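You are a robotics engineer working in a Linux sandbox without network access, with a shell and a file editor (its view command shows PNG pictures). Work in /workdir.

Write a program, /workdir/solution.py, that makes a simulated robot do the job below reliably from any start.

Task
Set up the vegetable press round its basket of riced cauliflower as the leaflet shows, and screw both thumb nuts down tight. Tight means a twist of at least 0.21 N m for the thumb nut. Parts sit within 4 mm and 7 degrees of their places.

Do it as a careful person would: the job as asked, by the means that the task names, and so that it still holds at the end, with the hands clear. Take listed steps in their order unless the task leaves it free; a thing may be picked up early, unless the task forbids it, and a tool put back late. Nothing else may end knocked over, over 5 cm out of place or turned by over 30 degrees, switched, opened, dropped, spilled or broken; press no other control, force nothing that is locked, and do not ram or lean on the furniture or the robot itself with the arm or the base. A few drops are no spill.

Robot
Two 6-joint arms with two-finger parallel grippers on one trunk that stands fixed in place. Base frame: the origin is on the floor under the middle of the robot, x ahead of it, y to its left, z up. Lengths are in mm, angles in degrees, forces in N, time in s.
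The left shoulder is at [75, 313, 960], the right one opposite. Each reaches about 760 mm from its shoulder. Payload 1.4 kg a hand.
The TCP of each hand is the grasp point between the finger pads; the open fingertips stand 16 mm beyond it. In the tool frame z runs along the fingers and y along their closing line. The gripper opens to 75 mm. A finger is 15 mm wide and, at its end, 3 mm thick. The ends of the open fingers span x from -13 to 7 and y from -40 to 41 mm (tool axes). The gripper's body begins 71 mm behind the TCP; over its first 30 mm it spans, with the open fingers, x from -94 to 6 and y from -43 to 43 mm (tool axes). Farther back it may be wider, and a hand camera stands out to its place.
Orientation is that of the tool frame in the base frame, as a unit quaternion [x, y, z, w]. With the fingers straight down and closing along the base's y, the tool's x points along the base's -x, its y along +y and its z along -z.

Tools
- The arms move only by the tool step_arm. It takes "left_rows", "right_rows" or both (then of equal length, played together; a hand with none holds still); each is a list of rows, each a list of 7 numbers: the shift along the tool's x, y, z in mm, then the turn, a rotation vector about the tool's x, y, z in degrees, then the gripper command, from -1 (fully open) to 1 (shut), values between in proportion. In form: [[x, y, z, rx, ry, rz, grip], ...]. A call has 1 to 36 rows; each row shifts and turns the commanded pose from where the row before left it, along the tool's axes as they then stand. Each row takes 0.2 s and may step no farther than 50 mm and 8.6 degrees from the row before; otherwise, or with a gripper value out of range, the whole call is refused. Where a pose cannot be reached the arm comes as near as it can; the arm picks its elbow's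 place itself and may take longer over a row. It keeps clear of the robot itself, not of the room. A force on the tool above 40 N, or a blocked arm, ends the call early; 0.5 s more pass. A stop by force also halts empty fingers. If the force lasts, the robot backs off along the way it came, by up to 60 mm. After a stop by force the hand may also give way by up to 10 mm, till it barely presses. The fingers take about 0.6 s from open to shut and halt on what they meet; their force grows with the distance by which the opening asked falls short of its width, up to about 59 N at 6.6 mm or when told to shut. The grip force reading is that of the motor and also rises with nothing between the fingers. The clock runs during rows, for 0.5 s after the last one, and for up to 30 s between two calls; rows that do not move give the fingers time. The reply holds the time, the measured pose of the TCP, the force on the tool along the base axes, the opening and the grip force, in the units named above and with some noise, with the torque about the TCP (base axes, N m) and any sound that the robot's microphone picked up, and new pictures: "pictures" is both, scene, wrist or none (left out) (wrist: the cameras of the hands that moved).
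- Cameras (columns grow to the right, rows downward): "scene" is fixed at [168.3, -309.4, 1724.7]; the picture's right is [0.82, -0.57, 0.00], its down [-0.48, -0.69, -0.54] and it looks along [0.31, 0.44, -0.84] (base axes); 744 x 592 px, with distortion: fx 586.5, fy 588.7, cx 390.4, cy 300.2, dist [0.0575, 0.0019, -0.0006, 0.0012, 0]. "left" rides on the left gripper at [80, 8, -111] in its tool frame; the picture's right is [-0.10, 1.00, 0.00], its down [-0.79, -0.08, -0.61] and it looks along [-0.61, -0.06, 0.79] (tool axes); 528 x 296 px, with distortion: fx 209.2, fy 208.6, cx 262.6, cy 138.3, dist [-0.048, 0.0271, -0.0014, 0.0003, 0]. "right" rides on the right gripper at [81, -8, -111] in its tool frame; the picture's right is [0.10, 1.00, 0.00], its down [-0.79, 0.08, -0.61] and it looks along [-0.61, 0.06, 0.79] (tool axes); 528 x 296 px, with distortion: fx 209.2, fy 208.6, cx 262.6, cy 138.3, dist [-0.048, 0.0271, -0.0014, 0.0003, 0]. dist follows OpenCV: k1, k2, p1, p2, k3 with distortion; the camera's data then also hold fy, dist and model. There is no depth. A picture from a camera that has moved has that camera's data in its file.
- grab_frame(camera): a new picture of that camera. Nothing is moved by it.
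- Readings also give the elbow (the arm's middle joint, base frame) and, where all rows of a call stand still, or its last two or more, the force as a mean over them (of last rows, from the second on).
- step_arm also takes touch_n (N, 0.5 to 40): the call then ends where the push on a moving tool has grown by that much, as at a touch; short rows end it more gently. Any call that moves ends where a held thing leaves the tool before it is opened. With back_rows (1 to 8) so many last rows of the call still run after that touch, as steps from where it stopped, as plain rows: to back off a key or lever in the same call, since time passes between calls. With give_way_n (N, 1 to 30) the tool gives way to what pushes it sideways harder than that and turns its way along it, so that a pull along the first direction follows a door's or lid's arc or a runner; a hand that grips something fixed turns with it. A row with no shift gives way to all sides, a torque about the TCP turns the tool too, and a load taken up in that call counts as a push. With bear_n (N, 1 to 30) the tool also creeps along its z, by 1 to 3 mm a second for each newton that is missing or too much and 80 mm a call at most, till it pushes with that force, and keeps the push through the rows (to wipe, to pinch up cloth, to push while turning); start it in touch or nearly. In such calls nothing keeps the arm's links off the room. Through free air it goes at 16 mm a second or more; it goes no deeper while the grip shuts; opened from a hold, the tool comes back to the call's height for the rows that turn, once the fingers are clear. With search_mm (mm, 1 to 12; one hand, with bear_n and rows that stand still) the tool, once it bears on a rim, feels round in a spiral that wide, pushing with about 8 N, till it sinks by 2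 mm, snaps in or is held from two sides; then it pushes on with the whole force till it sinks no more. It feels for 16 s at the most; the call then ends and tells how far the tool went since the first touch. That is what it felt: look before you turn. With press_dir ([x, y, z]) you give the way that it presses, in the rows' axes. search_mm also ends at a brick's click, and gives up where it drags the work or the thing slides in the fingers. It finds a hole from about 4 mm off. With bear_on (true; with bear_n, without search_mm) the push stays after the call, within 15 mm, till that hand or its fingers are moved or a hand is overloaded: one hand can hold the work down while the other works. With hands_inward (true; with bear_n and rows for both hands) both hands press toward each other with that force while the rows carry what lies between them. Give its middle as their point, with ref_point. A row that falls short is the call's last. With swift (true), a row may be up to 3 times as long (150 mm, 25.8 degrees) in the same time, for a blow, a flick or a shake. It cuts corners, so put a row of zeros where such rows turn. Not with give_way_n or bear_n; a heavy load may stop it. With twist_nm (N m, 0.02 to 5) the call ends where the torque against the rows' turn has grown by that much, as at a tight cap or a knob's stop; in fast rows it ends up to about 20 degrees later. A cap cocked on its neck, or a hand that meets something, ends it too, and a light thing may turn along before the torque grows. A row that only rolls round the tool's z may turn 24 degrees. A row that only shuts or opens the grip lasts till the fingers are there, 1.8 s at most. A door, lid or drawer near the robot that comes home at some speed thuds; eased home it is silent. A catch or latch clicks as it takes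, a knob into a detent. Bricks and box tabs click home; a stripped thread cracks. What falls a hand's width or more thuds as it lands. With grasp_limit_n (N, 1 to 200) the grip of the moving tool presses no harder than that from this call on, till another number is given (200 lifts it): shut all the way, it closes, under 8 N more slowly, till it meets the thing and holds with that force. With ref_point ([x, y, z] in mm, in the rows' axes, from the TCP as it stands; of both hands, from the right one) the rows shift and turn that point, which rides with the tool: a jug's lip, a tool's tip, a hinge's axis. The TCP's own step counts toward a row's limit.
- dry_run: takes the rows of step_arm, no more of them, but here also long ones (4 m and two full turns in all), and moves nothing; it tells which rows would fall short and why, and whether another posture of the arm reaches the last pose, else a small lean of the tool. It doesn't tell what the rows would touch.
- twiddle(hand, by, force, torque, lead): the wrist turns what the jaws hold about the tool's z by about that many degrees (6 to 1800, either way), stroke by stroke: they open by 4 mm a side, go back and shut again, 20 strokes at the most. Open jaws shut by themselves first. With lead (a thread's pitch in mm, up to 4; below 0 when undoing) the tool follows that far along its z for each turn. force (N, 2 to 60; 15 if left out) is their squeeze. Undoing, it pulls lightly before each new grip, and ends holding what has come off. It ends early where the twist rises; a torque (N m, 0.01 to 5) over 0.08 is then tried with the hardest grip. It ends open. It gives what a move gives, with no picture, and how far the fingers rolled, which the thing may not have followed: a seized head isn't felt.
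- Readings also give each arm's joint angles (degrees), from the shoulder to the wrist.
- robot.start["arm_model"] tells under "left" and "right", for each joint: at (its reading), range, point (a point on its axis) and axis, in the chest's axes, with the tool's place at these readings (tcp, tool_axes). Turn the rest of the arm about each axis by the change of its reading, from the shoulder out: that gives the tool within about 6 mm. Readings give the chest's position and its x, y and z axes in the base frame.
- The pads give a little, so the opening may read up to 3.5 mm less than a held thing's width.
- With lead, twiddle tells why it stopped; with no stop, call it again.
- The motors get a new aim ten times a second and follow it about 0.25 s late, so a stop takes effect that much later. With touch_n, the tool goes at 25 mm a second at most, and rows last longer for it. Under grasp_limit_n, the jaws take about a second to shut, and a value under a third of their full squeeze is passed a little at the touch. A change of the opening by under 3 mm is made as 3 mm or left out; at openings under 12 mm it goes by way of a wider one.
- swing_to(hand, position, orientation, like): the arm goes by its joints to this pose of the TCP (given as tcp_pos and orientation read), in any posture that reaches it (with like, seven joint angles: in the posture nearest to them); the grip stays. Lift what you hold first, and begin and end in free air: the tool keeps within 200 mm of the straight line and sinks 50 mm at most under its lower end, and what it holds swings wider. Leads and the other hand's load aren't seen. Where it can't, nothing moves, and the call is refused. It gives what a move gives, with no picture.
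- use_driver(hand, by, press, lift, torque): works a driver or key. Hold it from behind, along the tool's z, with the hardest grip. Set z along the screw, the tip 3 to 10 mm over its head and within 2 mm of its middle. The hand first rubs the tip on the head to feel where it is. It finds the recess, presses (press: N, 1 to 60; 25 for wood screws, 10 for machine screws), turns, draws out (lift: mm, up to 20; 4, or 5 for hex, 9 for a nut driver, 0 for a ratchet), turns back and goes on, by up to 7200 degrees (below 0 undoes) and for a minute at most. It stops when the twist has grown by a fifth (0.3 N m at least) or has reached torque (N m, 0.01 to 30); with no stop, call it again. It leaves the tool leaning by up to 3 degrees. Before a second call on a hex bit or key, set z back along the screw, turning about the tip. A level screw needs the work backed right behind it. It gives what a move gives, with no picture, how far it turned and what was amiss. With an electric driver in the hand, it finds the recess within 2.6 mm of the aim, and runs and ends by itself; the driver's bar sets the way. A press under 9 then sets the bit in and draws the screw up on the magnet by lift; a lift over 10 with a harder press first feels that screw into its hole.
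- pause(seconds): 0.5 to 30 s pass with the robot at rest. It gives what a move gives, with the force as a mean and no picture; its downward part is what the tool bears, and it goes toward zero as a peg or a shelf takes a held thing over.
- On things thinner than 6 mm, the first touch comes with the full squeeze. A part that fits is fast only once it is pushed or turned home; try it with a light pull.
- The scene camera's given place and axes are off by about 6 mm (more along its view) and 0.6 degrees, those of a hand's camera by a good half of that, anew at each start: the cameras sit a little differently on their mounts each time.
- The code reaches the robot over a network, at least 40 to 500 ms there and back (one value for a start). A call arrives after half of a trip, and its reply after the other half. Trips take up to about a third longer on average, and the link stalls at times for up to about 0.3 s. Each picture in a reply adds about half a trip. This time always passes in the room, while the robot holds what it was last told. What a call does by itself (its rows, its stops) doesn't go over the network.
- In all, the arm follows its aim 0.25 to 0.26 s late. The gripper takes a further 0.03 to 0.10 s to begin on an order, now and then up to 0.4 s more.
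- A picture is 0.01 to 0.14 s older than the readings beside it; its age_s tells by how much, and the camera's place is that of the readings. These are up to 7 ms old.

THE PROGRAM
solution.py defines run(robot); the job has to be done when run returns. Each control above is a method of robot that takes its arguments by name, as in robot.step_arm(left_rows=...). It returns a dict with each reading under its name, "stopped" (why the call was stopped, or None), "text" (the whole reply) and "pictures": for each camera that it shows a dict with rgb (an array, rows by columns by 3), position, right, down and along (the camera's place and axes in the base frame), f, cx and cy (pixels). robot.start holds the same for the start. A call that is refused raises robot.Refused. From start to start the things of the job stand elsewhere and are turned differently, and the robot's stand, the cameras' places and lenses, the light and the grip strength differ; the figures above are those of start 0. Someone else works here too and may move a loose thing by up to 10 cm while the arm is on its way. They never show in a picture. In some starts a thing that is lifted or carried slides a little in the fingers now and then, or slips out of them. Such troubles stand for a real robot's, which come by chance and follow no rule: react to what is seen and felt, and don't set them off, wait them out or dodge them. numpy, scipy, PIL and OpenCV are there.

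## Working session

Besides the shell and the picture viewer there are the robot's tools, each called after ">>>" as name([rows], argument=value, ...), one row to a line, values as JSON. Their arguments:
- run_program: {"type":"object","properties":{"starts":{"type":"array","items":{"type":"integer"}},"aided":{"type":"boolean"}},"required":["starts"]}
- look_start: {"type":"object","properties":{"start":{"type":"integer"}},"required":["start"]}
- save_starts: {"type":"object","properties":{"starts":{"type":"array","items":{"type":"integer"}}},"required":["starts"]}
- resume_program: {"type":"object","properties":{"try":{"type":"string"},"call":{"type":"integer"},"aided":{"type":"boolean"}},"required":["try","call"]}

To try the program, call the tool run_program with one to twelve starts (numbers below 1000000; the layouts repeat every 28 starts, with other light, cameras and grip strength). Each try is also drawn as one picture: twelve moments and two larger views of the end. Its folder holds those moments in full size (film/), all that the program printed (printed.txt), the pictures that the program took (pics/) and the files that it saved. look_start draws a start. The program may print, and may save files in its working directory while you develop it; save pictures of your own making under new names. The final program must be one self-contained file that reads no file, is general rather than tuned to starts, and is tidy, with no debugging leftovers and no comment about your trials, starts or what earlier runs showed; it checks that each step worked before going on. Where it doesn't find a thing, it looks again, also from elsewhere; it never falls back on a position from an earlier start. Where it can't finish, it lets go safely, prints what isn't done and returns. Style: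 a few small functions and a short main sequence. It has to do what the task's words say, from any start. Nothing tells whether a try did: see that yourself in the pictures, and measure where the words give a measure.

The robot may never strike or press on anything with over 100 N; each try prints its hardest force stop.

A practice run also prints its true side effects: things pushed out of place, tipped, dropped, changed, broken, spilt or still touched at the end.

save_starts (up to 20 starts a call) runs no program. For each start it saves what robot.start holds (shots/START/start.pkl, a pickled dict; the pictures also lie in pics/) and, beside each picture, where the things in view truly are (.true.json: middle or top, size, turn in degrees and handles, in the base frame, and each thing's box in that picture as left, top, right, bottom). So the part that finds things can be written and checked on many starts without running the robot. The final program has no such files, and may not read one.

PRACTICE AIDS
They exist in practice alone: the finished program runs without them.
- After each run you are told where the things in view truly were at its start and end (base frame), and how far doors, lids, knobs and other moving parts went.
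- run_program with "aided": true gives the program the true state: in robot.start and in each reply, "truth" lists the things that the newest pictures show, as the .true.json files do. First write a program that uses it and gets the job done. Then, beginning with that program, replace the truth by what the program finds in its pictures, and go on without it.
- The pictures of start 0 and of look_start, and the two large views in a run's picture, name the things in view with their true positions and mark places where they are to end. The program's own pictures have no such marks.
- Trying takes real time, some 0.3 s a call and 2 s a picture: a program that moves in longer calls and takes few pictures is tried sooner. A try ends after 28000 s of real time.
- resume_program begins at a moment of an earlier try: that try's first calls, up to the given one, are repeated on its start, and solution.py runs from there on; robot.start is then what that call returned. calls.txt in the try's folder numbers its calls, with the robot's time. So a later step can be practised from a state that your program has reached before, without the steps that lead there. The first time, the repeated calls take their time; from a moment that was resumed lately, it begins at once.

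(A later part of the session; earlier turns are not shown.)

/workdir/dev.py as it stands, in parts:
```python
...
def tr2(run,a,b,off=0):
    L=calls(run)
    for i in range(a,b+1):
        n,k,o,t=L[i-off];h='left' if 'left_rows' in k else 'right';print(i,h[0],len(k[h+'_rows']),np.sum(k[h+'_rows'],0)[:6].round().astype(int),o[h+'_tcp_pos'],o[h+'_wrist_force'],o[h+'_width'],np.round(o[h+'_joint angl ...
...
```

```bash
cd /workdir && cat src/f_work.py
```

```text
# ---------------------------------------------------------------- handling the parts

HELD_SPREAD = np.array([4, 4, 4, 4, 6, 1.5])
# The ways in which a part can turn and slide between the pads, and how unlikely each one is.
TURNS, SHIFTS = np.r_[-90:-30:10, -30:31:3, 40:91:10][:, None], np.r_[-32:-8:2, -8:8, 8:33:2]
SLIDES = combos(SHIFTS, 0, SHIFTS)
SLIPS = PAD @ frame(*SLIDES, pitch=TURNS) @ inv(PAD)
SLIP_DOUBTS = .045 * np.log1p((norm(SLIDES, axis=0) / 2.5) ** 2 + (TURNS / 6) ** 2)
PUSH = 3.5  # N with which a part is eased into its place


def take(bench, arm, part, hold, views):
    """Grips the part in that hold, after a last look from the hand itself, and lifts it."""
    width = GRIPS[part.name].width
    tool = access(bench, arm, part, part.pose, 30, hold[None])[0][0]
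    grasp = inv(part.pose) @ tool
    bench.park(arm.other)
    arm.set_opening(width + PLAY)
    bench.move(arm, tool @ BACK_OFF)
    view = arm.look()
    refine(views + [view], part, bench.things, LOOSE_SPREAD / 2, (2, 1, 1))
    part.failed_holds.append(hold)
    if len(view.edges(part, bench.things)) > 40 and max(evidence(view, part, bench.besides(part))) < .26 - .09 * len(part.failed_holds):
        raise Failed(f'the {part.name} is no longer where it was')
    tool, arm.engaged = part.pose @ grasp, True
    above = tool @ frame(4 * tool[2, 0], 0, 4 * tool[2, 2])
    arm.settle(above @ frame(z=-18), 2)
    arm.follow([above], pace=4)
    arm.settle(tool)
    if norm(step_between(arm.pose, tool)[:3]) > 5:
        raise Failed(f'the fingers do not get round the {part.name}')
    arm.set_opening(0)
    if not .85 * width - 1.5 < arm.width < width + 5:
        raise Failed(f'the fingers have not got hold of the {part.name}')
    arm.load, arm.origin, arm.hold = part, tool @ hold, frame(*step_between(arm.pose, tool)[:3].clip(-5, 5) * [1, 0, 1]) @ hold
    arm.follow([frame(z=30) @ tool], pace=10)
    part.failed_holds.clear()


def let_go(arm):
    """Opens the fingers a little and draws them back."""
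    width, arm.load = max(arm.width, GRIPS[arm.load.name].width if arm.load else 0), None
    if not arm.opening:
        arm.set_opening(min(width + PLAY, OPEN))
    arm.follow([arm.pose @ BACK_OFF], pace=10)
    arm.engaged = False


def lower(arm, tool, step):
    """Lowers the load step by step towards that pose of the tool, easing it on where it sticks; returns the way that is left."""
    left, push = (arm.pose - tool)[2, 3], 0
    while left > 1:
        arm.follow([frame(z=left - 2 if push else max(left - step, -1.5)) @ tool], pace=2, push=push)
        before, left = left, min(left, (arm.pose - tool)[2, 3])
        stuck = left > before - 1
        if stuck and push:
            break
        push = PUSH * stuck
    if arm.push:
        arm.follow([frame(z=left - 1) @ tool], push=0)
    return left


def put_down(bench, arm, goal):
    """Sets the load down on the table or on a board, about as the goal tells."""
    points = carry(goal, arm.load.skin())
    tool = frame(z=(ground(points, bench.slabs) - points[:, 2]).max()) @ goal @ inv(arm.hold)
    bench.move(arm, frame(z=30) @ tool)
    arm.settle(frame(z=8) @ tool)
    lower(arm, tool, 4)
    let_go(arm)


def weigh_slips(views, arm, hold, things):
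    """How well the views bear out each of the slips of a load from that hold; the last view is the arm's own."""
    tool, scores = views[-1].camera @ inv(arm.mount), np.zeros(SLIPS.shape[:2])
    for poses, score in zip(tool @ SLIPS @ hold, scores):
        part = Thing(arm.load.name, poses[len(poses) // 2])
        for view in views:
            if len(edges := view.edges(part, things)):
                pixels = view.project(carry(inv(view.camera) @ part.pose, edges[:, :3]))
                weights = 1 / np.exp(-(cdist(pixels, pixels) / 2) ** 2).sum(1)
                score += view.support(inv(view.camera) @ poses, edges, 1, part.name == 'spring') @ weights / (8 + weights.sum())
    return scores


def align(bench, arm, goal, gripped):
    """Brings the load to the goal over the press; both hands' views of the two tell how it has slipped since it was gripped."""
    part, views, scores = arm.load, [], None
    bench.move(arm, frame(z=10) @ goal @ inv(arm.hold))
    for attempt in range(4):
        own = arm.look()
        earlier, views = views, [own]
        with suppress(Failed):
            views.insert(0, bench.watch(arm.other, part.pose[:3, 3], part.viewing_distance + 20, earlier[:-1] + [own, own]))
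        for view in views:
            anchor(view, [bench.base], bench.things)
        latest = weigh_slips(views, arm, gripped, bench.things) - SLIP_DOUBTS
        scores = (scores + latest) / 2 if attempt else latest
        slip = SLIPS.reshape(-1, 4, 4)[scores.argmax()]
        if lean(slip) > 25:
            if attempt:
                raise Failed(f'the {part.name} has turned in the fingers')
            continue
        for view in earlier[:-1]:
            view.camera = own.camera @ inv(earlier[-1].camera) @ view.camera  # as if it had moved along with the load
        part.pose = own.camera @ inv(arm.mount) @ slip @ gripped
        refine(earlier[:-1] + views, part, bench.things, HELD_SPREAD * min(part.size / 70, 1), (3, 3, 2, 2, 1, 1, 1))
        change, arm.hold = step_between(arm.pose @ arm.hold, part.pose), inv(arm.pose) @ part.pose
        if attempt and norm(change * [1, 1, 1, .5, .5, 0]) < 2.5:
            break
        arm.settle(goal @ inv(arm.hold), 2)
    bench.park(arm.other)


def feel_in(arm, tool, depth, tries, reach=1.5):
    """Tries the likeliest spots round that pose of the tool, one by one; returns the pose at which the load sinks in by the depth, if any."""
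    shifts = np.stack(combos(*2 * [np.arange(-4, 4.1, .25) * reach]), 1)
    odds, drift = np.exp(-norm(shifts, axis=1) / reach), np.zeros(2)
    for _ in range(tries):
        shift = shifts[(np.exp(-(cdist(shifts, shifts) / reach) ** 2) @ odds).argmax()]
        above = frame(*(shift - drift)) @ tool
        arm.settle(frame(z=3) @ above, 1)
        left = lower(arm, frame(z=-depth - 2) @ above, 5)
        reached = (arm.pose - tool)[:2, 3]
        if left < 2:
            return frame(*reached) @ tool
        for rise in (4, 7):
            arm.follow([frame(z=rise) @ above], push=0)
            if (arm.pose - tool)[2, 3] > -1:
                break
        else:
            return frame(*reached) @ tool  # the load is caught
        odds *= 1 - .85 * np.exp(-(norm(shifts - reached, axis=1) / reach) ** 4)
        drift += (reached - shift) / 2


def set_in(bench, arm, seat):
    """Lowers the load into its seat as far as the hand can follow it, and lets go."""
    part, gripped, depth = arm.load, arm.hold, seat.mouth - seat.bottom
    tool = access(bench, arm, part, seat.at(seat.safe), seat.rise, gripped[None])[0][0]
    mouth = frame(z=seat.mouth - seat.safe) @ tool @ gripped
    for tries in (5, 8, 16):
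        align(bench, arm, frame(z=8) @ mouth, gripped)
        tool = feel_in(arm, mouth @ inv(arm.hold), min(7, .65 * depth), tries)
        if tool is not None:
            break
    else:
        raise Failed(f'the {part.name} does not go in')
    way = frame(z=-np.linspace(0, depth, 16)) @ tool
    free = (arm.gaps(np.array([way, way @ BACK_OFF]), bench.obstacles(arm), arm.width + PLAY) > [6, 6, 0]).all((0, 2))
    with suppress(Failed):
        lower(arm, frame(z=-max(depth * (free.cumprod().sum() - 1) / 15, seat.mouth - seat.safe)) @ tool, 7)
    let_go(arm)


def sits_at(bench, part, place):
    """Looks whether the part sits at about that place in the press, and notes where it is seen."""
    part.pose, sway = place, 1 + (part.name in PAIRED)  # the cross bar's ends go up and down until the nuts hold them
    views = bench.circle_round(part.middle, part.viewing_distance + 20, [bench.base])
    match = refine(views, part, bench.things, LOOSE_SPREAD * [.5, .5, 1, .7, .7, .3], (4, 3, 2, 1))
    return match > .2 and norm((part.pose - place)[:3, 3] / [1, 1, sway]) < 5 and lean(part.pose) < 6


def free_hand(bench, arm):
    """Puts down what the hand still holds, or draws the fingers back from what they were about to take."""
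    if arm.load:
        arm.follow([frame(z=15) @ arm.pose], pace=5)
        choices = [access(bench, arm, arm.load, pose, 30, arm.hold[None]) for pose in (arm.origin, *rests(bench, arm.load, 10))]
        put_down(bench, arm, min(choices, key=lambda choice: choice[1])[0][0] @ arm.hold)
    elif arm.engaged:
        let_go(arm)


def move_on(bench, part, seat):
    """Takes a loose part to its seat or, where no one hold will do for that, to a better place to take it from."""
    views = bench.locate(part)
    leg = seat.leg(part)
    for bearable, relays in (RELAY + .5, 14), (5 * RELAY, 50):
        if leg.risk > bearable:
            leg = seat.leg(part, relays)
    if leg.risk == np.inf:
        raise Failed(f'neither hand can take the {part.name} to its place')
    take(bench, leg.arm, part, leg.hold, views)
    if leg.goal is None:
        bench.disturbed = True
        set_in(bench, leg.arm, seat)
        bench.disturbed = False
    else:
        put_down(bench, leg.arm, leg.goal)


def fit_part(bench, part, seat):
    """Tells whether the part is seen in its seat, and moves it on if it isn't. After a mishap at the press, the part before it is checked first."""
    place = seat.at(seat.bottom)
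    if norm((part.pose - place)[:2, 3]) < 25 and any(sits_at(bench, part, place) for _ in range(2)):
        part.pose = place
        return True
    if bench.disturbed and bench.fitted:
        bench.disturbed = False
        bench.loose.append(bench.fitted.pop())
        install(bench, bench.loose[-1])
    move_on(bench, part, seat)
    return False


def persist(bench, step, part, target, tries):
    """Repeats a step, each time with empty hands, until it tells that it is done or keeps failing in the same way."""
    troubles = []
    for _ in range(tries):
        try:
            for arm in bench.arms:
                free_hand(bench, arm)
            if step(bench, part, target):
                return
        except TROUBLES as trouble:
            troubles.append(str(trouble))
            if troubles.count(str(trouble)) > 5:
                raise
            print(f'Trying again: {trouble}.')
    raise Failed(f'the {part.name} does not get into its place')


def install(bench, part):
    persist(bench, fit_part, part, part.seat, 12)
    bench.loose.remove(part)
    bench.fitted.append(part)


def fit_parts(bench, name):
    """Does one step of the leaflet; of a pair, each part goes to the rod that suits it better."""
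    parts, seats = [part for part in bench.loose if part.name == name], seats_for(bench, name)
    if len(seats) > 1:
        seats = min(seats, seats[::-1], key=lambda order: sum(min(seat.leg(part).risk, 2 * RELAY) for part, seat in zip(parts, order)))
    for part, seat in zip(parts, seats):
        part.seat = seat
        install(bench, part)


# ---------------------------------------------------------------- the thumb nuts

PITCH, THREAD = 1.25, 8.3  # the rods' pitch, and how far a nut runs down until it is tight
TIGHT = .34  # N m beyond the usual twist of the running nut, which holds the joints' friction


def swing(bench, arm, nut):
    """The longest run of poses, 5 degrees apart, in which the hand can turn the nut clockwise."""
    some_holds, drawbacks = holds(nut.name)
    tools = frame(*nut.pose[:3, 3], yaw=np.arange(0, -720, -5)) @ inv(some_holds)[:, None]
    gaps = arm.gaps(np.array([tools, frame(z=-THREAD) @ tools, tools @ BACK_OFF]), bench.besides(nut), GRIPS[nut.name].width + PLAY)
    free = (gaps[:2] > [30, 15, 3]).all((0, -1)) & (gaps[2] > 3).all(-1)
    runs = free.cumsum(1) - np.maximum.accumulate(free.cumsum(1) * ~free, 1)
    best, last = np.unravel_index((runs - 30 * drawbacks[:, None]).argmax(), runs.shape)
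    return tools[best, last + 1 - runs[best, last]:last + 1]


def stroke(arm, way, step, twists):
    """Grips the nut and turns it along the way, noting the twist after each step; returns the poses passed and whether it is tight."""
    width = GRIPS['thumb nut'].width
    arm.settle(way[0], 1.5)
    arm.set_opening(0)
    if abs(arm.width - width) > 5:
        raise Failed('the fingers have not got hold of the thumb nut')
    for end in range(1 + step, len(way) + 1, step):
        arm.follow(way[end - step:end][::-3][::-1], push=0)
        twists.append(arm.reading('wrist_torque')[2])
        if tight := twists[-1] > np.median(twists) + TIGHT:
            break
    arm.set_opening(width + PLAY)
    return way[:end], tight


def screw(bench, nut, travel, gently):
    """Turns the nut down, stroke by stroke, by that travel or until it is tight; tells whether it is."""
    arm, way = max(((arm, swing(bench, arm, nut)) for arm in bench.arms), key=lambda choice: len(choice[1]))
    if len(way) < 6:
        raise Failed('neither hand has room to turn the thumb nut')
    passed, tight, poses_left, twists = way[:len(way) // 2], False, int(travel / PITCH * 72), [.15] * 5
    bench.park(arm.other)
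    arm.set_opening(GRIPS[nut.name].width + PLAY)
    bench.move(arm, passed[-1] @ BACK_OFF)
    arm.engaged = True
    while poses_left > 4 and not tight:
        arm.follow(passed[::3][::-1])
        passed, tight = stroke(arm, way[:poses_left], 1 if gently else len(way[1:poses_left]), twists)
        down, poses_left = frame(z=(1 - len(passed)) * PITCH / 72), poses_left + 1 - len(passed)
        way, passed, nut.pose = down @ way, down @ passed, down @ nut.pose
    let_go(arm)
    return tight


def run_down(bench, nut, place):
    """Turns the nut down to just above its last place; tells whether it is seen to have come down."""
    screw(bench, nut, (nut.pose - place)[2, 3] - 2, gently=False)
    return height_over(bench, nut, place) < 4.5


def tighten(bench, nut, place):
    """Screws the nut on until it is tight; tells whether it is, and is seen in its last place."""
    tight = screw(bench, nut, (nut.pose - place)[2, 3] + 2.5, gently=True)
    return height_over(bench, nut, place) < 2 and tight


def height_over(bench, nut, place):
    """Looks how far the nut has still to go down its rod to that place."""
    expected = nut.pose
    seen = sits_at(bench, nut, expected) or sits_at(bench, nut, frame(z=THREAD - 1) @ place)
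    height = np.clip(((nut.pose if seen else expected) - place)[2, 3], 0, THREAD)
    nut.pose = frame(z=height) @ place
    return height


def tighten_nuts(bench):
    """Runs both nuts down to their collars, so that the bar stays level, and then screws each one tight."""
    places = {part: frame(z=-THREAD) @ part.pose for part in bench.fitted if part.name == 'thumb nut'}
    for step in (run_down, tighten):
        for nut, place in places.items():
            persist(bench, step, nut, place, 4)
```

```bash
cd /workdir && cat src/d_bench.py src/e_plan.py
```

```text
# ---------------------------------------------------------------- the bench

# Poses of the left tool (x, y, yaw, tilt) high above everything; the right one's are their mirror images.
LOOKOUTS = [(230, 200, 20, 18), (250, 170, -15, 18), (280, 200, -70, 24), (260, 260, -40, 17), (250, 300, 0, 16)]
SURE = .55  # the likeness of a part from afar that needs no closer look
LOOSE_SPREAD, ROLLING_SPREAD = np.array([[4, 4, 4, 3, 3, 3], [4, 4, 4, 8, 2, 2]])


def lookout(arm, x, y, yaw, tilt):
    return frame(x, arm.side * y, 1050, pitch=180 - tilt, yaw=arm.side * yaw)


class Bench:
    """The two arms and what they have found out about the things on the table."""

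    def __init__(self, robot):
        self.arms = left, right = Arm(robot, 'left'), Arm(robot, 'right')
        left.other, right.other = right, left
        self.furniture = [Thing('stand', frame())]
        self.base, self.boards, self.loose, self.fitted = None, [], [], []
        self.disturbed = False  # whether the last fitted part may have been knocked out of its seat

    @property
    def things(self):
        return self.slabs + self.loose + self.fitted

    @property
    def slabs(self):
        return [self.base] + self.boards

    def besides(self, part):
        return [thing for thing in self.furniture + self.things if thing is not part]

    def obstacles(self, arm):
        return self.besides(arm.load) + [arm.other]

    def move(self, arm, goal):
        arm.follow(arm.route(goal, self.obstacles(arm)))

    def park(self, arm):
        """Takes the arm up and back, and aside if the press stands before it."""
        aside = np.clip((arm.side * self.base.pose[1, 3] - 80) / 3, 0, 60)
        goal = arm.root @ frame(yaw=arm.side * aside) @ inv(arm.root) @ lookout(arm, *LOOKOUTS[-1])
        if norm(step_between(arm.pose, goal)) > 30:
            self.move(arm, goal)

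    def nearer_arm(self, point):
        """The arm that is nearer to the point, with the other one out of its way."""
        arm = self.arms[int(point[1] < 0)]
        self.park(arm.other)
        return arm

    def viewpoints(self, arm, target, distance, freedom):
        """Free poses of the tool from which its camera faces the target; with more freedom they are farther off and more askance."""
        draw, count = RNG.uniform, 1200 * freedom ** 2
        poses = frame(pitch=180 - draw(-10, 60, count), yaw=heading(target - arm.root[:3, 3]) + draw(-80, 80, count))
        poses = poses @ frame(roll=draw(-15, 15, count) * freedom)
        aims = arm.mount @ frame(roll=draw(10, 19, count) * 170 / distance, pitch=draw(-14, 14, count) * freedom)
        poses[:, :3, 3] = target - (poses @ aims @ frame(z=distance * (1 + draw(0, 1, count) ** (2 / freedom))))[:, :3, 3]
        return poses[(arm.gaps(poses, self.obstacles(arm), OPEN).min(1) > 26 - 4 * freedom) & (poses[:, 2, 3] > TABLE + 75)]

    def watch(self, arm, target, distance, earlier=()):
        """Moves the arm's camera to a clear view of the target that differs from the earlier views."""
        for freedom in (1, 2, 3):
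            poses = self.viewpoints(arm, target, distance, freedom)
            if len(poses) < 3 * (3 - freedom):
                continue
            rays = (poses @ arm.mount)[:, :3, 3] - target
            lengths = norm(rays, axis=1)
            rays /= lengths[:, None]
            sight = target + rays[:, None] * np.arange(50, distance, 12)[:, None]
            merit = np.min([obstacle.distance(sight) for obstacle in self.obstacles(arm)], (0, 2)).clip(-15, 15) / 20 - lengths / distance
            merit += 2 * rays[:, 2].clip(0, .6) - norm(poses[:, :3, 3] - arm.pose[:3, 3], axis=1) / 1500
            for view in earlier:
                before = view.camera[:3, 3] - target
                merit += norm(np.cross(rays, before / norm(before)), axis=1) * 1.5 / len(earlier)
            for pose in poses[np.argsort(-merit)[:2]]:
                with suppress(Failed):
                    self.move(arm, pose)
                    arm.set_opening(OPEN)
                    return arm.look()
        raise Failed(f'the {arm.name} hand finds no place to look from')

    def look_out(self, turn):
        """Views of the whole table from high above, with the hands turned outwards by that much."""
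        views = []
        for arm in self.arms:
            for place in LOOKOUTS:
                arm.follow([lookout(arm, *np.add(place, [0, 2 * turn, turn, 0]))])
                views.append(arm.look())
        return views

    def find_slabs(self):
        """Looks from high above, from elsewhere if need be, until the base and the boards are found; returns the views."""
        views = []
        for arm in self.arms:
            arm.follow([frame(*arm.pose[:2, 3], 1050, pitch=155), lookout(arm, *LOOKOUTS[-1])])
        for turn in (0, 12, 24):
            views += self.look_out(turn)
            with suppress(Failed):
                self.find_base(views)
                self.find_furniture(views)
                return views
        raise Failed('the base and the boards are not all to be seen')

    def find_base(self, views):
        """Finds the red base, and from it how far the arms' readings are off."""
        own = {arm: [view for view in views if view.arm is arm] for arm in self.arms}
        for arm in self.arms:
            arm.errors[:] = 0
            calibrate_mount(arm, own[arm])
        self.base = Thing('base', slab_poses(views, 'base', np.arange(-90, 90, 4))[0])
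        poses = [calibrate_roughly(arm, own[arm], self.base) for arm in self.arms]
        self.base.pose = stepped(poses[0], step_between(*poses) / 2)
        for arm, pose in zip(self.arms, poses):
            arm.errors[6:12] = step_between(arm.root, self.base.pose @ inv(pose) @ arm.root)
            calibrate_colours(arm, own[arm], self.base)
        calibrate(self.arms, views, [self.base], [], (3, 3, 2, 2, 1.5, 1.5))

    def find_furniture(self, views):
        """Finds the green boards on both sides, the leaflet behind the left one, and how far to the right the room may end."""
        self.boards = []
        for side in (1, -1):
            poses = slab_poses(views, 'board', np.arange(-44, 45, 4), lambda grid: side * grid[..., 1] > side * self.base.pose[1, 3])
            edges = outline(SHAPES['board'], np.array([0, 0, 300]), 25)
            supports = sum(view.support(inv(view.camera) @ poses, edges, 3).sum(1) for view in views)
            boards = Thing('board', poses[0]), Thing('board', poses[supports.argmax()])
            self.boards.append(max(boards, key=lambda board: slide_into_place(views, board, [15, 15, 4], np.repeat([6, 4, 2, 1], 2))))
        leaflet = Thing('leaflet', self.boards[0].pose @ frame(195, pitch=31))
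        slide_into_place(views, leaflet, [15, 25, 4], np.repeat([9, 6, 4, 2, 1], 2))
        self.furniture += [leaflet, Thing('wall', self.boards[1].pose @ frame(y=-390))]

    def look_over(self):
        """Views of the press, of both boards and of the table round them."""
        views = []
        for arm, board in zip(self.arms, self.boards):
            self.park(arm.other)
            for count in range(4):
                views.append(self.watch(arm, self.base.pose[:3, 3] + [0, 0, 50], 290, views[-1 - count:]))
            for x, y in ((-130, -100), (30, -100), (170, -100), (130, 70), (0, 150), (-110, 80)):
                views.append(self.watch(arm, (board.pose @ [x, arm.side * y, 10, 1])[:3], 250, views[-1:]))
        return views

    def survey(self):
        """Looks over the table, first from above and then from closer by, and finds all the parts."""
        views = self.find_slabs()
        self.furniture.append(Thing('unseen parts', frame(600, 0, TABLE)))
        views += self.look_over()
        self.furniture.pop()
        calibrate(self.arms, views, self.slabs, self.slabs, (5, 4, 3, 3))
        calibrate(self.arms, views, self.slabs, self.slabs, (3, 2, 2, 1.5, 1.5))
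        self.furniture += [Thing('peg', board.pose @ frame(114, y)) for board, y in zip(self.boards, (-100, 100))]
        guesses = [self.guess(name, views, self.places) for name in LEANS for _ in range(1 + (name in PAIRED))]
        for likely, part in guesses:
            if likely < SURE and not self.inspect(part):
                self.seek(part, views, 3)

    @property
    def places(self):
        """Points all over the part of the table where things may lie."""
        grid = table_grid(7, TABLE)
        return grid[np.min([slab.distance(grid) for slab in self.slabs], 0) < 150]

    def guess(self, name, views, places):
        """Adds the likeliest such part near the places to the loose ones; returns its likeness and the part."""
        likely, pose = spot(views, name, places, self.slabs, self.furniture + self.things)
        self.loose.append(Thing(name, pose))
        return likely, self.loose[-1]

    def circle_round(self, target, distance, landmarks, count=2):
        """Views of the target from different sides, each corrected by the landmarks."""
        arm, views = self.nearer_arm(target), []
        for _ in range(count):
            views.append(self.watch(arm, target, distance, views))
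            anchor(views[-1], landmarks, self.things)
        return views

    def examine(self, part, views):
        """Corrects a part's pose by close views of it; tells how well they all bear it out, and how well the weakest does."""
        others, guesses = self.besides(part), []
        nearby = part.middle + RNG.normal(0, 20 + part.radius / 1.5, (2500, 3))
        for likely, part.pose in (0, part.pose), spot(views, part.name, nearby, self.slabs, others):
            match = refine(views, part, others, ROLLING_SPREAD if part.name == 'cross bar' else LOOSE_SPREAD / (2 if likely else 1), (3, 2, 2, 1, 1))
            guesses.append((max(likely, likeness(views, part.name, part.centred[None], others, 1)[0]), match, part.pose))
        likely, match, part.pose = max(guesses, key=lambda guess: guess[0] + guess[1])
        return likely + match / 3, min(sum(evidence(view, part, others)) for view in views)

    def inspect(self, part):
        """Looks closely at a part, from other sides again if in doubt; returns the views if they bear it out."""
        for _ in range(3):
            views = self.circle_round(part.middle, part.viewing_distance, self.slabs)
            merit, weakest = self.examine(part, views)
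            if merit < .4:
                return None
            if merit > .5 and weakest > .4:
                return views

    def seek(self, part, views, tries):
        """Inspects the places where the views make a part likeliest, one after the other; returns close views once it is found."""
        places = self.places
        for _ in range(tries):
            part.pose = spot(views, part.name, places, self.slabs, self.besides(part))[1]
            places = places[part.distance(places + [0, 0, 15]) > 20]
            if close_views := self.inspect(part):
                return close_views

    def locate(self, part):
        """Returns close views of a part. If it isn't where it was, it is sought nearby, and then everywhere."""
        last_seen = np.r_[part.middle[:2], TABLE + 20]
        views = self.inspect(part) or self.seek(part, self.circle_round(last_seen, 300, self.slabs, 3), 2)
        views = views or self.seek(part, self.look_over(), 4)
        if not views:
            raise Failed(f'the {part.name} is not to be found')
        return views


# ---------------------------------------------------------------- planning how to hold and move a part

# How thick a part is where it is gripped, how high, how deep the fingers may reach beyond, and how far off its axis.
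Grip = namedtuple('Grip', 'width heights depths asides alongs', defaults=((0,), (0,)))
GRIPS = {
    'drip pan': Grip(3.5, (24,), (12,), (66.2, -66.2)),
    'drain grid': Grip(4.2, (24,), (8,), (48.1, -48.1)),
    'basket': Grip(3, (74,), (16,), (43.5, -43.5)),
    'press plate': Grip(21, (26,), (6,)),
    'pusher block': Grip(42, (44,), (8,)),
    'cross bar': Grip(36, (12,), (4,), alongs=(0, 20, -20)),
    'spring': Grip(17, (26,), (6, 1.5)),
    'collar': Grip(22, (7.5,), (0,)),
    'thumb nut': Grip(32, (17, 14), (3,)),
}
PLAY = 12  # how much wider than a part the fingers open
BACK_OFF = frame(z=-30)
RELAY = 2.5  # putting a part down on its way weighs as much as this risk
Leg = namedtuple('Leg', 'risk arm hold goal')


def holds(name):
    """Poses of the part in the tool's frame in which it can be held, and their drawbacks."""
    grip, tilts = GRIPS[name], np.arange(-160, 200, 5) if 180 in LEANS[name] else np.arange(-90, 141, 5)
    tilt, height, depth, aside, along = combos(tilts, *grip[1:])
    tools = frame(along, aside, height, pitch=202 - tilt) @ frame(z=depth, pitch=-22) @ inv(PAD)
    return inv(tools), ((tilt - 22) / 70) ** 2 + abs(along) / 100 + (grip.depths[0] - depth + grip.heights[0] - height) / 15


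def spins(part):
    """Turns that leave the part looking the same."""
    flips = (0, 180) if part.name in ('pusher block', 'cross bar', 'spring', 'collar') else (0,)
    flip, yaw = combos(flips, np.arange(0, 360, 180 if part.name == 'cross bar' else 10))
    return frame(z=part.height / 2, pitch=flip, yaw=yaw) @ frame(z=-part.height / 2)


def access(bench, arm, part, pose, rise, some_holds):
    """For each hold, the tool's best pose to lift the part by the rise from that pose, or to lower it there, and its risk."""
    obstacles = bench.besides(part) + [Thing(part.name, pose)]
    # A thin wall, a spring or the bar can be taken with the fingers canted: it lines up with them as they shut.
    yielding = pose is part.pose and (GRIPS[part.name].width < 20 or part.name == 'cross bar')
    spin, cant = combos(range(len(spins(part))), (0, 10, -10, 20, -20) if yielding else 0)
    tools = pose @ spins(part)[spin] @ inv(some_holds)[:, None] @ frame(z=8, roll=cant) @ frame(z=-8)
    gaps, free = np.full(tools.shape[:2] + (3,), 999.), (tools[..., 2, 2] < .2) & (arm.spare(tools) > 1)
    for way in (tools, frame(z=rise) @ tools, tools @ BACK_OFF, frame(z=rise / 2) @ tools):
        if free.any():
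            gaps[free] = np.minimum(gaps[free], arm.gaps(way[free], obstacles, GRIPS[part.name].width + PLAY))
            free &= (gaps > [6, 3, -3.5]).all(-1)
    risks = np.where(free, np.exp(-gaps.clip(-5) / [30, 12, 3]) @ [2, 2, 1.3] + abs(cant) / 20, np.inf)
    return tools[np.arange(len(tools)), risks.argmin(1)], risks.min(1)


def rests(bench, part, count):
    """Free places on and between the boards where the part can be put down, with its middle well on the highest ground under it."""
    (left, right), skin = (board.pose for board in bench.boards), part.skin()
    across, ahead, yaw = RNG.uniform([-.1, -110, 0], [1.1, 80, 360], (1000, 3)).T
    pitch = RNG.choice([0] + [angle for angle in LEANS[part.name] if angle < lean(part.pose) + 20], 1000)
    poses = stepped(left, np.outer(across, step_between(left, right))) @ frame(ahead, pitch=pitch, yaw=yaw)
    points = np.hstack([carry(poses, skin) + shift for shift in np.transpose(combos((-12, 12), (-12, 12), 0))])
    floors = ground(points, bench.slabs)
    lifts, steady = (floors - points[..., 2]).max(1), floors[:, np.tile(norm(skin[:, :2], axis=1) < 52, 4)].min(1) == floors.max(1)
    others = [thing for thing in bench.besides(part) if thing not in bench.boards + bench.fitted]
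    room = np.min([thing.distance(points + np.outer(lifts, [0, 0, 1])[:, None]) for thing in others], (0, 2))
    return (frame(z=lifts) @ poses)[steady & (room > 15)][:count]


def first_leg(bench, part, stations, rise):
    """The first leg of the least risky way by which the part gets to the last station, from that high above it."""
    (some_holds, drawbacks), poses = holds(part.name), [part.pose, *stations]
    found = [[access(bench, arm, part, pose, rise if pose is poses[-1] else 30, some_holds) for arm in bench.arms] for pose in poses]
    risks = np.array([[risk for _, risk in row] for row in found])
    # A small part rights itself if it is let go a little askew, as if it were in a neighbouring hold.
    askew = norm(step_between(*(some_holds[k] for k in combos(*2 * [range(len(some_holds))]))), axis=1).reshape(len(some_holds), -1)
    changes = np.where(askew < (17 if part.size < 25 else 1), (askew / 15) ** 2, np.inf) + risks[..., None, :]
    legs = risks[:, None] + np.concatenate([changes[:-1].min(-1) + RELAY, risks[-1:]]) + drawbacks
    for hold in part.failed_holds:
        legs[0] += .6 * np.exp(-(norm(step_between(hold, some_holds), axis=1) / 20) ** 2)
    onward = np.r_[np.full(len(stations), np.inf), 0]
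    for _ in range(3):
        onward[1:-1] = (legs.min((2, 3)) + onward).min(1)[1:-1]
    totals = legs[0] + onward[:, None, None]
    station, arm, hold = np.unravel_index(totals.argmin(), totals.shape)
    goal = found[station][arm][0][changes[station, arm, hold].argmin()] @ some_holds[hold]
    return Leg(totals.min(), bench.arms[arm], some_holds[hold], goal if station < len(stations) else None)


class Seat:
    """A part's place in the press. Heights are those of its foot above the table."""

    def __init__(self, bench, name, x, mouth, bottom):
        self.bench, self.name, self.x, self.mouth, self.bottom = bench, name, x, mouth, bottom
        self.safe = max(bottom, mouth - 30)  # from here on the part finds its way by itself
        self.rise = mouth - self.safe + 12

    def at(self, height):
        return self.bench.base.pose @ frame(self.x, 0, height)

    def leg(self, part, relays=0):
        return first_leg(self.bench, part, [*rests(self.bench, part, relays), self.at(self.safe)], self.rise)


# The leaflet's steps: how high each part's foot is where it first meets the press, and in its place.
STEPS = {'drip pan': (36, 30), 'drain grid': (51, 34), 'basket': (58, 40), 'press plate': (111, 90), 'pusher block': (124, 100),
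         'cross bar': (235, 160), 'spring': (235, 178), 'collar': (235, 213.5), 'thumb nut': (235, 229.5)}
PAIRED = 'spring', 'collar', 'thumb nut'


def seats_for(bench, name):
    return [Seat(bench, name, x, *STEPS[name]) for x in ((ROD_X, -ROD_X) if name in PAIRED else (0,))]
```

```bash
cd /workdir && cat dev.py | head -150; cat tr.sh; ls runs | tail -20
```

```text
import os; os.environ["OMP_NUM_THREADS"]=os.environ["OPENBLAS_NUM_THREADS"]="1"
import glob,pickle,json,time,sys
for _f in sorted(glob.glob('/workdir/src/*.py')): exec(compile(open(_f).read(),_f,'exec'))
np.set_printoptions(suppress=True,linewidth=200,precision=2)
NAMES={'press base':'base','press basket':'basket','spring collar':'collar','parts board':'board','press leaflet':'leaflet'}
def true_things(lst):
    out=[]
    for t in lst:
        n=NAMES.get(t['name'],t['name'])
        T=frame(*t['centre'],yaw=t['yaw'],pitch=t['tilt'])@frame(z=-t['size'][2]/2)
        if n=='board': T=T@frame(yaw=90)
        if n=='leaflet': T=frame(*t['centre'][:2],740,yaw=t['yaw']+90)@frame(-95,pitch=31)
        if n in('base','board'): T[2,3]=740
        elif t['tilt']==0: T[2,3]=t['foot_top_z'][0]
        th=Thing(n,T);th.raw=t;out.append(th)
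    return out
def layout(i):
    T={}
    for c in ('scene','left','right'):
        for t in json.load(open(f'/workdir/shots/{i%28}/pics/000_{c}.true.json'))['things']: T[(t['name'],tuple(t['centre']))]=t
    return true_things(T.values())
class Fake:
    def __init__(s,i): s.start=pickle.load(open(f'/workdir/shots/{i}/start.pkl','rb'))
def load(run):
    p=glob.glob(f'/workdir/runs/{run}/log.pkl') or glob.glob(f'/workdir/runs/{run}*/log.pkl')
    L=pickle.load(open(p[0],'rb'))
    for n,k,o,t in L:
        if isinstance(o,dict) and o.get('pictures'):
            for c,p in o['pictures'].items(): p['rgb']=cv2.imdecode(p['rgb'],1)
    return L
def pics(L):
    out=[];last=L[0][2]
    for i,(n,k,o,t) in enumerate(L):
        if isinstance(o,dict) and 'left_tcp_pos' in o: last=o
        if isinstance(o,dict) and o.get('pictures'):
            for c,p in o['pictures'].items(): out.append(dict(p,cam=c,state=last,i=i,truth=o.get('truth')))
    return out
def mosaic(ims,cols,name,scale=1,labels=None):
    ims=[cv2.resize(np.ascontiguousarray(i),None,fx=scale,fy=scale,interpolation=cv2.INTER_CUBIC if scale>=1 else cv2.INTER_AREA) for i in ims]
    h=max(i.shape[0] for i in ims);w=max(i.shape[1] for i in ims)
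    rows=-(-len(ims)//cols); M=np.zeros((rows*h,cols*w,3),np.uint8)
    for k,i in enumerate(ims):
        if labels is not None:
            cv2.putText(i,str(labels[k]),(3,13),0,.45,(0,0,0),3,cv2.LINE_AA);cv2.putText(i,str(labels[k]),(3,13),0,.45,(255,255,0),1,cv2.LINE_AA)
        M[k//cols*h:k//cols*h+i.shape[0],k%cols*w:k%cols*w+i.shape[1]]=i
    cv2.imwrite('/workdir/v/'+name+'.png',M[:,:,::-1])
def overlay(v,items,centre=None,half=None,s=3):
    """items: (pose in camera, edges)"""
    if centre is None: u=np.zeros(2,int);size=(528*s,210*s)
    else: u=np.round(centre).astype(int)-half;size=(int(2*half*s),)*2
    im=cv2.warpAffine(v.picture['rgb'],np.array([[s,0,-u[0]*s],[0,s,-u[1]*s]],float),size,flags=cv2.INTER_CUBIC)
    for k,(P,E) in enumerate(items):
        for q in v.project(carry(P,E[:,:3])):
            if abs(q).max()<2000: cv2.circle(im,tuple(np.round((q-u)*s*16).astype(int).tolist()),12,[(0,255,255),(255,0,255),(255,255,0)][k%3],-1,cv2.LINE_AA,4)
    return im
cv2.setNumThreads(1)
class Log:
    def __init__(s,run):
        s.L=load(run);s.start=s.L[0][2] if s.L[0][2]['time']<5 else pickle.load(open(sorted(glob.glob(f'/workdir/runs/*_{run.split("_")[1]}/log.pkl'))[0],'rb'))[0][2];s.P=[p for p in pics(s.L) if p['cam']!='scene' and p['i']];s.arms={h:Arm(s,h) for h in('left','right')};s.n=int(run.split('start')[1]);s.arms['left'].other=s.arms['right'];s.arms['right'].other=s.arms['left']
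        lag={h:0 for h in s.arms};q={h:a.joints[0] for h,a in s.arms.items()};s.lag=[]
        for n,k,o,t in s.L:
            if 'left_tcp_pos' in o:
                for h,a in s.arms.items():
                    if h+'_rows' in k: a.reply=o;j=solve_joints(a.side,a.read_pose)[0];lag[h]=np.clip(lag[h]+q[h]-j,-SLACK[0],SLACK[0]);q[h]=j
            s.lag.append(dict(lag))
        for a in s.arms.values():
            f=f'/workdir/lab/bal_{s.n}_{a.name}.pkl'
            if os.path.exists(f): a.balance=pickle.load(open(f,'rb'))
    def view(s,p):
        a=s.arms[p['cam']];a.reply=a.other.reply=p['state'];a.lag[0]=s.lag[p['i']][p['cam']];return View(a,p)
def runs(p): return sorted([os.path.basename(d) for d in glob.glob(f'/workdir/runs/{p}_*') if os.path.exists(d+'/log.pkl')])
_x=open('/workdir/xdev.py').read();exec(_x[_x.index('def truth_frame'):_x.index('def resumed')])
def trace(run,first,last=None,hand=None):
    L=load(run)
    for i,(n,k,o,t) in list(enumerate(L))[first:last]:
        for h in ('left','right'):
            if (h+'_rows' in k or k.get('hand')==h) and hand in(None,h):
                print(i,h[0],len(k.get(h+'_rows',[])),*[f'{x}={y}' for x,y in k.items() if 'rows' not in x and x!='press_dir'],o[h+'_tcp_pos'],o[h+'_wrist_force'],o[h+'_width'],o['stopped'] or '')

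SURVEYS=['008_start0','015_start1','015_start2']+runs('025')+runs('026')+['008_start9','008_start16','008_start17','011_start8','015_start27']+runs('027')+runs('028')+runs('029')[2:]+[r for r in runs('031') if '218' not in r]
def surveyed(run):
    """bench without parts, survey views, true parts"""
    g=Log(run);arms=list(g.arms.values());N=[k for n,k,o,t in g.L if n=='note' and 'errors' in k]
    if N:
        b=Bench(g);T=[Thing(*x) for x in N[0]['things']];b.base=T[0];b.boards=T[1:3];b.furniture+=[Thing('leaflet', b.boards[0].pose @ frame(195, pitch=31))];E=N[0]['errors']
    else: b=restore(None,first_ck(run));E=[a.errors for a in b.arms]
    for a,e in zip(arms,E): a.errors=np.r_[e,0][:19] if run<'037' else e
    b.arms=arms;b.loose=[];V=[g.view(p) for p in g.P[:28 if run<'027' else 30]]
    if run<'025': calibrate(arms,V,b.things,b.things,(3,2,2,1.5))
    L=layout(g.n);M=truth_frame(b,L);T=[]
    for t in L:
        if t.name in GRIPS: t.pose=M@t.pose;T.append(t)
    return b,V,T
def seen_bench(i):
    b=Bench(Fake(i))
    if i==26:
        L=layout(i);b.base=L[0];b.boards=sorted([t for t in L if t.name=='board'],key=lambda t:-t.pose[1,3])
    else:
        L=[Thing(*x) for x in pickle.load(open(f'/workdir/seen/{i}.pkl','rb'))];b.base=L[0];b.boards=L[1:3]
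        for a,e in zip(b.arms,pickle.load(open(f'/workdir/seen/e{i}.pkl','rb'))): a.errors=np.r_[e,0][:19]
    b.loose=[t for t in L if t.name in GRIPS];b.furniture+=[t for t in L if t.name=='leaflet']+[Thing('wall', b.boards[-1].pose @ frame(y=-390))]+[Thing('peg',B.pose@frame(114,y)) for B,y in zip(b.boards,(-100,100))]
    return b
def calls(run): return [x for x in pickle.load(open(f'/workdir/runs/{run}/log.pkl','rb')) if x[0]!='note']
def tr2(run,a,b,off=0):
    L=calls(run)
    for i in range(a,b+1):
        n,k,o,t=L[i-off];h='left' if 'left_rows' in k else 'right';print(i,h[0],len(k[h+'_rows']),np.sum(k[h+'_rows'],0)[:6].round().astype(int),o[h+'_tcp_pos'],o[h+'_wrist_force'],o[h+'_width'],np.round(o[h+'_joint angles']).astype(int),(o['stopped'] or '')[:60])
def first_ck(run):
    n=run.split('start')[1]
    C=glob.glob(f'/workdir/runs/{run}/ck/*.pkl')
    return min(C,key=lambda p:int(os.path.basename(p)[:-4]))
def run_bench(run):
    g=Log(run);b=restore(None,first_ck(run))
    for a,o in zip(g.arms.values(),b.arms): a.errors=o.errors
    b.arms=list(g.arms.values());g.at={p['i']:p for p in g.P}
    return b,g
def notes(g,tag): return [k for n,k,o,t in g.L if n=='note' and k.get('shot')==tag]
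def crop(v,c,r=30,size=110,items=()):
    q=carry(inv(v.camera),c[None]);half=int(r*209/q[0,2])+1
    return overlay(v,[(inv(v.camera)@t.pose,v.edges(t,(),2)) for t in items],v.project(q)[0],half,size/2/half)
def labelled(run):
    b,V,T=surveyed(run);T=[]
    for n,P,m,tilt in pickle.load(open(f'/workdir/lab/{run}.pkl','rb')): t=Thing(n,P);t.m=m;t.tilt=tilt;T.append(t)
    return b,V,T
def rays(v):
    p=v.picture;u=np.dstack(np.meshgrid(np.arange(528.),np.arange(204.)))
    q=cv2.undistortPoints(u.reshape(-1,1,2),np.array([[p['f'],0,p['cx']],[0,p['fy'],p['cy']],[0,0,1]]),np.array(p['dist'])).reshape(204,528,2)
    return np.dstack([q,np.ones((204,528))])@v.camera[:3,:3].T
def silhouette(v,t,things,R):
    eye=v.camera[:3,3];d=t.middle-eye;U=R/norm(R,axis=2,keepdims=True);k=(U@d>np.sqrt(max(d@d-t.size**2,0)))&(v.clear>0);m=np.zeros(k.shape,bool)
    if k.sum()>3:
        P=eye+U[k]*(norm(d)+t.size);h=hidden(t.shape,carry(inv(t.pose),P),carry(inv(t.pose),eye[None])[0])
        m[k]=h&v.shows(eye+U[k]*(norm(d)-min(t.size,30)),[x for x in things if x is not t])
    return m
def thaw(d,joints,width,other,pic):
    a=Arm.__new__(Arm);a.__dict__.update(d);a.reply={a.name+'_width':width,a.name+'_orientation':[0,1,0,0],a.name+'_tcp_pos':[300,0,1000]};a.other=a
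    v=View(a,pic);v.joints,v.other_arm=joints,other;return v
def close_sets(ks):
    for k in ks:
        for run,c,T,nf,V in pickle.load(open(f'/workdir/lab/close{k}.pkl','rb')):
            T=[Thing(*x) for x in T];yield run,c,T[nf:nf+3],T[nf+3],T[:nf+3]+T[nf+4:],V
def pair_sets(out,ks,only=None):
    for k in ks:
        for run,c,T,E,W in pickle.load(open(f'/workdir/lab/{out}{k}.pkl','rb')):
            if only and T[0][0] not in only: continue
            T=[Thing(*x) for x in T];V=[thaw(*w) for w in W]
            for v,e in zip(V,E): v.error=e
            yield run,c,T[0],T[1:],V
def bench_at(run,call):
    """bench from the last checkpoint before the call, arms at that call's readings"""
#!/bin/bash
# tr.sh RUN FROM TO [regex]
sed 's/  */ /g;s/\[ /[/g;s/ \]/]/g' runs/$1/trace.txt | awk -F'[][]' -v a=$2 -v b=$3 '$2>=a && $2<=b' | grep -E "${4:-.}" | sed 's/ err .*//;s/refine //' | cut -c1-${W:-150}
036_start313
036_start319
036_start322
036_start325
037_start336
037_start343
037_start349
037_start350
037_start352
037_start353
037_start355
037_start358
038_start339
038_start341
038_start348
038_start354
038_start356
038_start359
038_start380
038_start383
```

```bash
cd /workdir && python -c "
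from dev import *
tr2('037_start353',497,523)"; ./tr.sh 037_start353 485 530
```

```text
497 r 1 [14  0 13  0  3  0] [407.4, 156.1, 1019.1] [0.6, 0.7, 0.0] 16.1 [53 55  0 20 66 92  4] 
498 r 1 [0 0 0 0 0 0] [407.3, 156.1, 1018.8] [-0.8, 0.1, 0.3] 16.1 [53 55  0 20 66 92  4] 
499 l 4 [  7  28 -12 -29  -5  -1] [334.8, 265.8, 1066.7] [1.3, 0.4, 2.5] 74.9 [  6 -18   0 103  62  80 -30] 
500 l 1 [0 0 0 0 0 0] [334.8, 265.8, 1066.7] [1.0, 1.0, 0.9] 74.9 [  6 -18   0 103  62  80 -30] 
501 r 1 [31  0  5  0  7  0] [403.2, 152.6, 1014.6] [-1.4, -2.3, 0.7] 16.1 [53 53  0 25 65 92  4] 
502 r 1 [16  6 -3 -1  4  0] [380.6, 129.3, 986.7] [-0.7, -1.2, -0.5] 16.1 [53 58  0 17 78 91  4] 
503 r 2 [-30  -3 -13   0  -7   0] [394.9, 145.1, 1003.9] [-0.7, 0.5, -0.9] 16.1 [53 59  0 13 74 92  4] 
504 r 1 [ 9 -2  6  0  2  0] [393.9, 144.4, 994.3] [1.2, 2.2, 0.0] 16.1 [53 56  0 22 70 91  4] 
505 r 2 [ -7   1 -16   0  -2   0] [392.4, 139.6, 1009.2] [1.8, 1.7, 0.6] 16.1 [53 55  0 20 72 91  4] 
506 r 1 [ 4 -2 14  0  1  0] [394.3, 141.8, 1004.9] [1.4, 0.9, 0.9] 16.1 [53 55  0 21 71 91  4] 
507 r 1 [ 0  0 -4  0  0  0] [393.5, 140.7, 998.1] [1.8, 3.6, 0.0] 16.1 [53 55  0 22 71 91  4] 
508 r 2 [-10   0 -10   0  -2   0] [395.8, 142.4, 1010.0] [1.4, 1.8, 1.2] 16.1 [53 54  0 23 69 92  4] 
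509 l 8 [104  51 -21 -14  27 -50] [244.6, 341.5, 1044.6] [0.4, -0.9, -1.3] 74.9 [-10 -15   0 102  84  94   4] 
510 r 1 [ 7  0 12  0  2  0] [396.6, 143.7, 1010.6] [-2.2, -3.0, -1.2] 16.1 [53 54  0 21 70 92  4] 
511 r 1 [5 0 5 0 1 0] [395.5, 142.5, 994.2] [-1.0, -1.2, -1.0] 16.1 [53 54  0 25 69 92  4] 
512 r 1 [-5  3 -7  0 -1  0] [394.9, 144.6, 1011.6] [0.0, -0.4, -0.3] 16.1 [53 56  0 17 72 92  4] 
513 r 1 [12 -2 14  0  2  0] [393.2, 143.6, 997.0] [-1.0, -1.9, -0.4] 16.1 [53 57  0 18 72 92  4] 
514 r 1 [3 0 5 0 1 0] [393.4, 142.5, 976.3] [2.2, 2.1, -0.1] 16.1 [53 57  0 23 70 92  4] 
515 r 2 [-16  -1 -22   0  -4   0] [395.8, 144.6, 1000.5] [0.3, 0.4, -0.9] 16.1 [53 56  0 20 71 92  4] 
516 r 1 [7 0 7 0 2 0] [395.1, 142.0, 992.3] [1.4, 1.3, -0.5] 16.1 [53 55  0 24 69 92  4] 
517 r 1 [-12   1 -19  -1  -3   0] [395.4, 143.1, 1015.9] [-0.9, -0.5, -1.1] 16.1 [53 53  0 22 70 92  4] 
518 r 14 [ 3 -1 19  1  0  0] [399.1, 147.8, 997.7] [0.7, 1.0, 0.1] 16.1 [53 55  0 22 68 92  4] 
519 r 4 [ 3  6 -4  0 -1  1] [394.6, 146.6, 997.1] [4.4, 3.6, 0.9] 16.1 [53 49  0 34 62 92  4] 
520 r 3 [21  2 18  0  6 -1] [389.3, 143.7, 983.9] [-2.2, -3.3, -1.1] 16.1 [54 56  0 23 70 91  4] 
521 r 1 [-16  -4 -15   0  -6   1] [394.1, 145.7, 992.8] [2.9, 4.3, 1.6] 16.1 [53 50  0 34 62 92  4] 
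522 r 1 [0 0 0 0 0 0] [394.3, 147.2, 991.9] [1.0, 1.4, -0.1] 29.2 [53 49  0 36 60 92  4] 
523 r 4 [ -6   3 -42   0  -1   0] [383.2, 133.4, 1027.5] [-2.2, -1.5, -1.8] 29.2 [53 44  0 36 64 92  4] 
[489] align 0.49 [0.37 0.5 0.38] d [0.1 -0. 0.2] [-0.1 0.7 0.] lean 8.6
[500] align 0.26 [0.25 -0.04 0.39] d [-0.2 -0.1 -0.3] [0.2 0.2 -0.] lean 4.7
[518] lower feel_in 7.8 left -10.3 1 calls [-13.6 -15.2 -10.3] [398. 141.1 955.7]
[521] lower set_in 10.7 left -1.1 3 calls [-0.8 -1.5 8.7] [397.5 139.6 953.7]
[522] ! ['heard: thud']
[528] sits_at -0.16 [-0.07 -0.24] d [4.1 -0.3 3.1] [-0.8 0.7 -0.] lean 1.0
```

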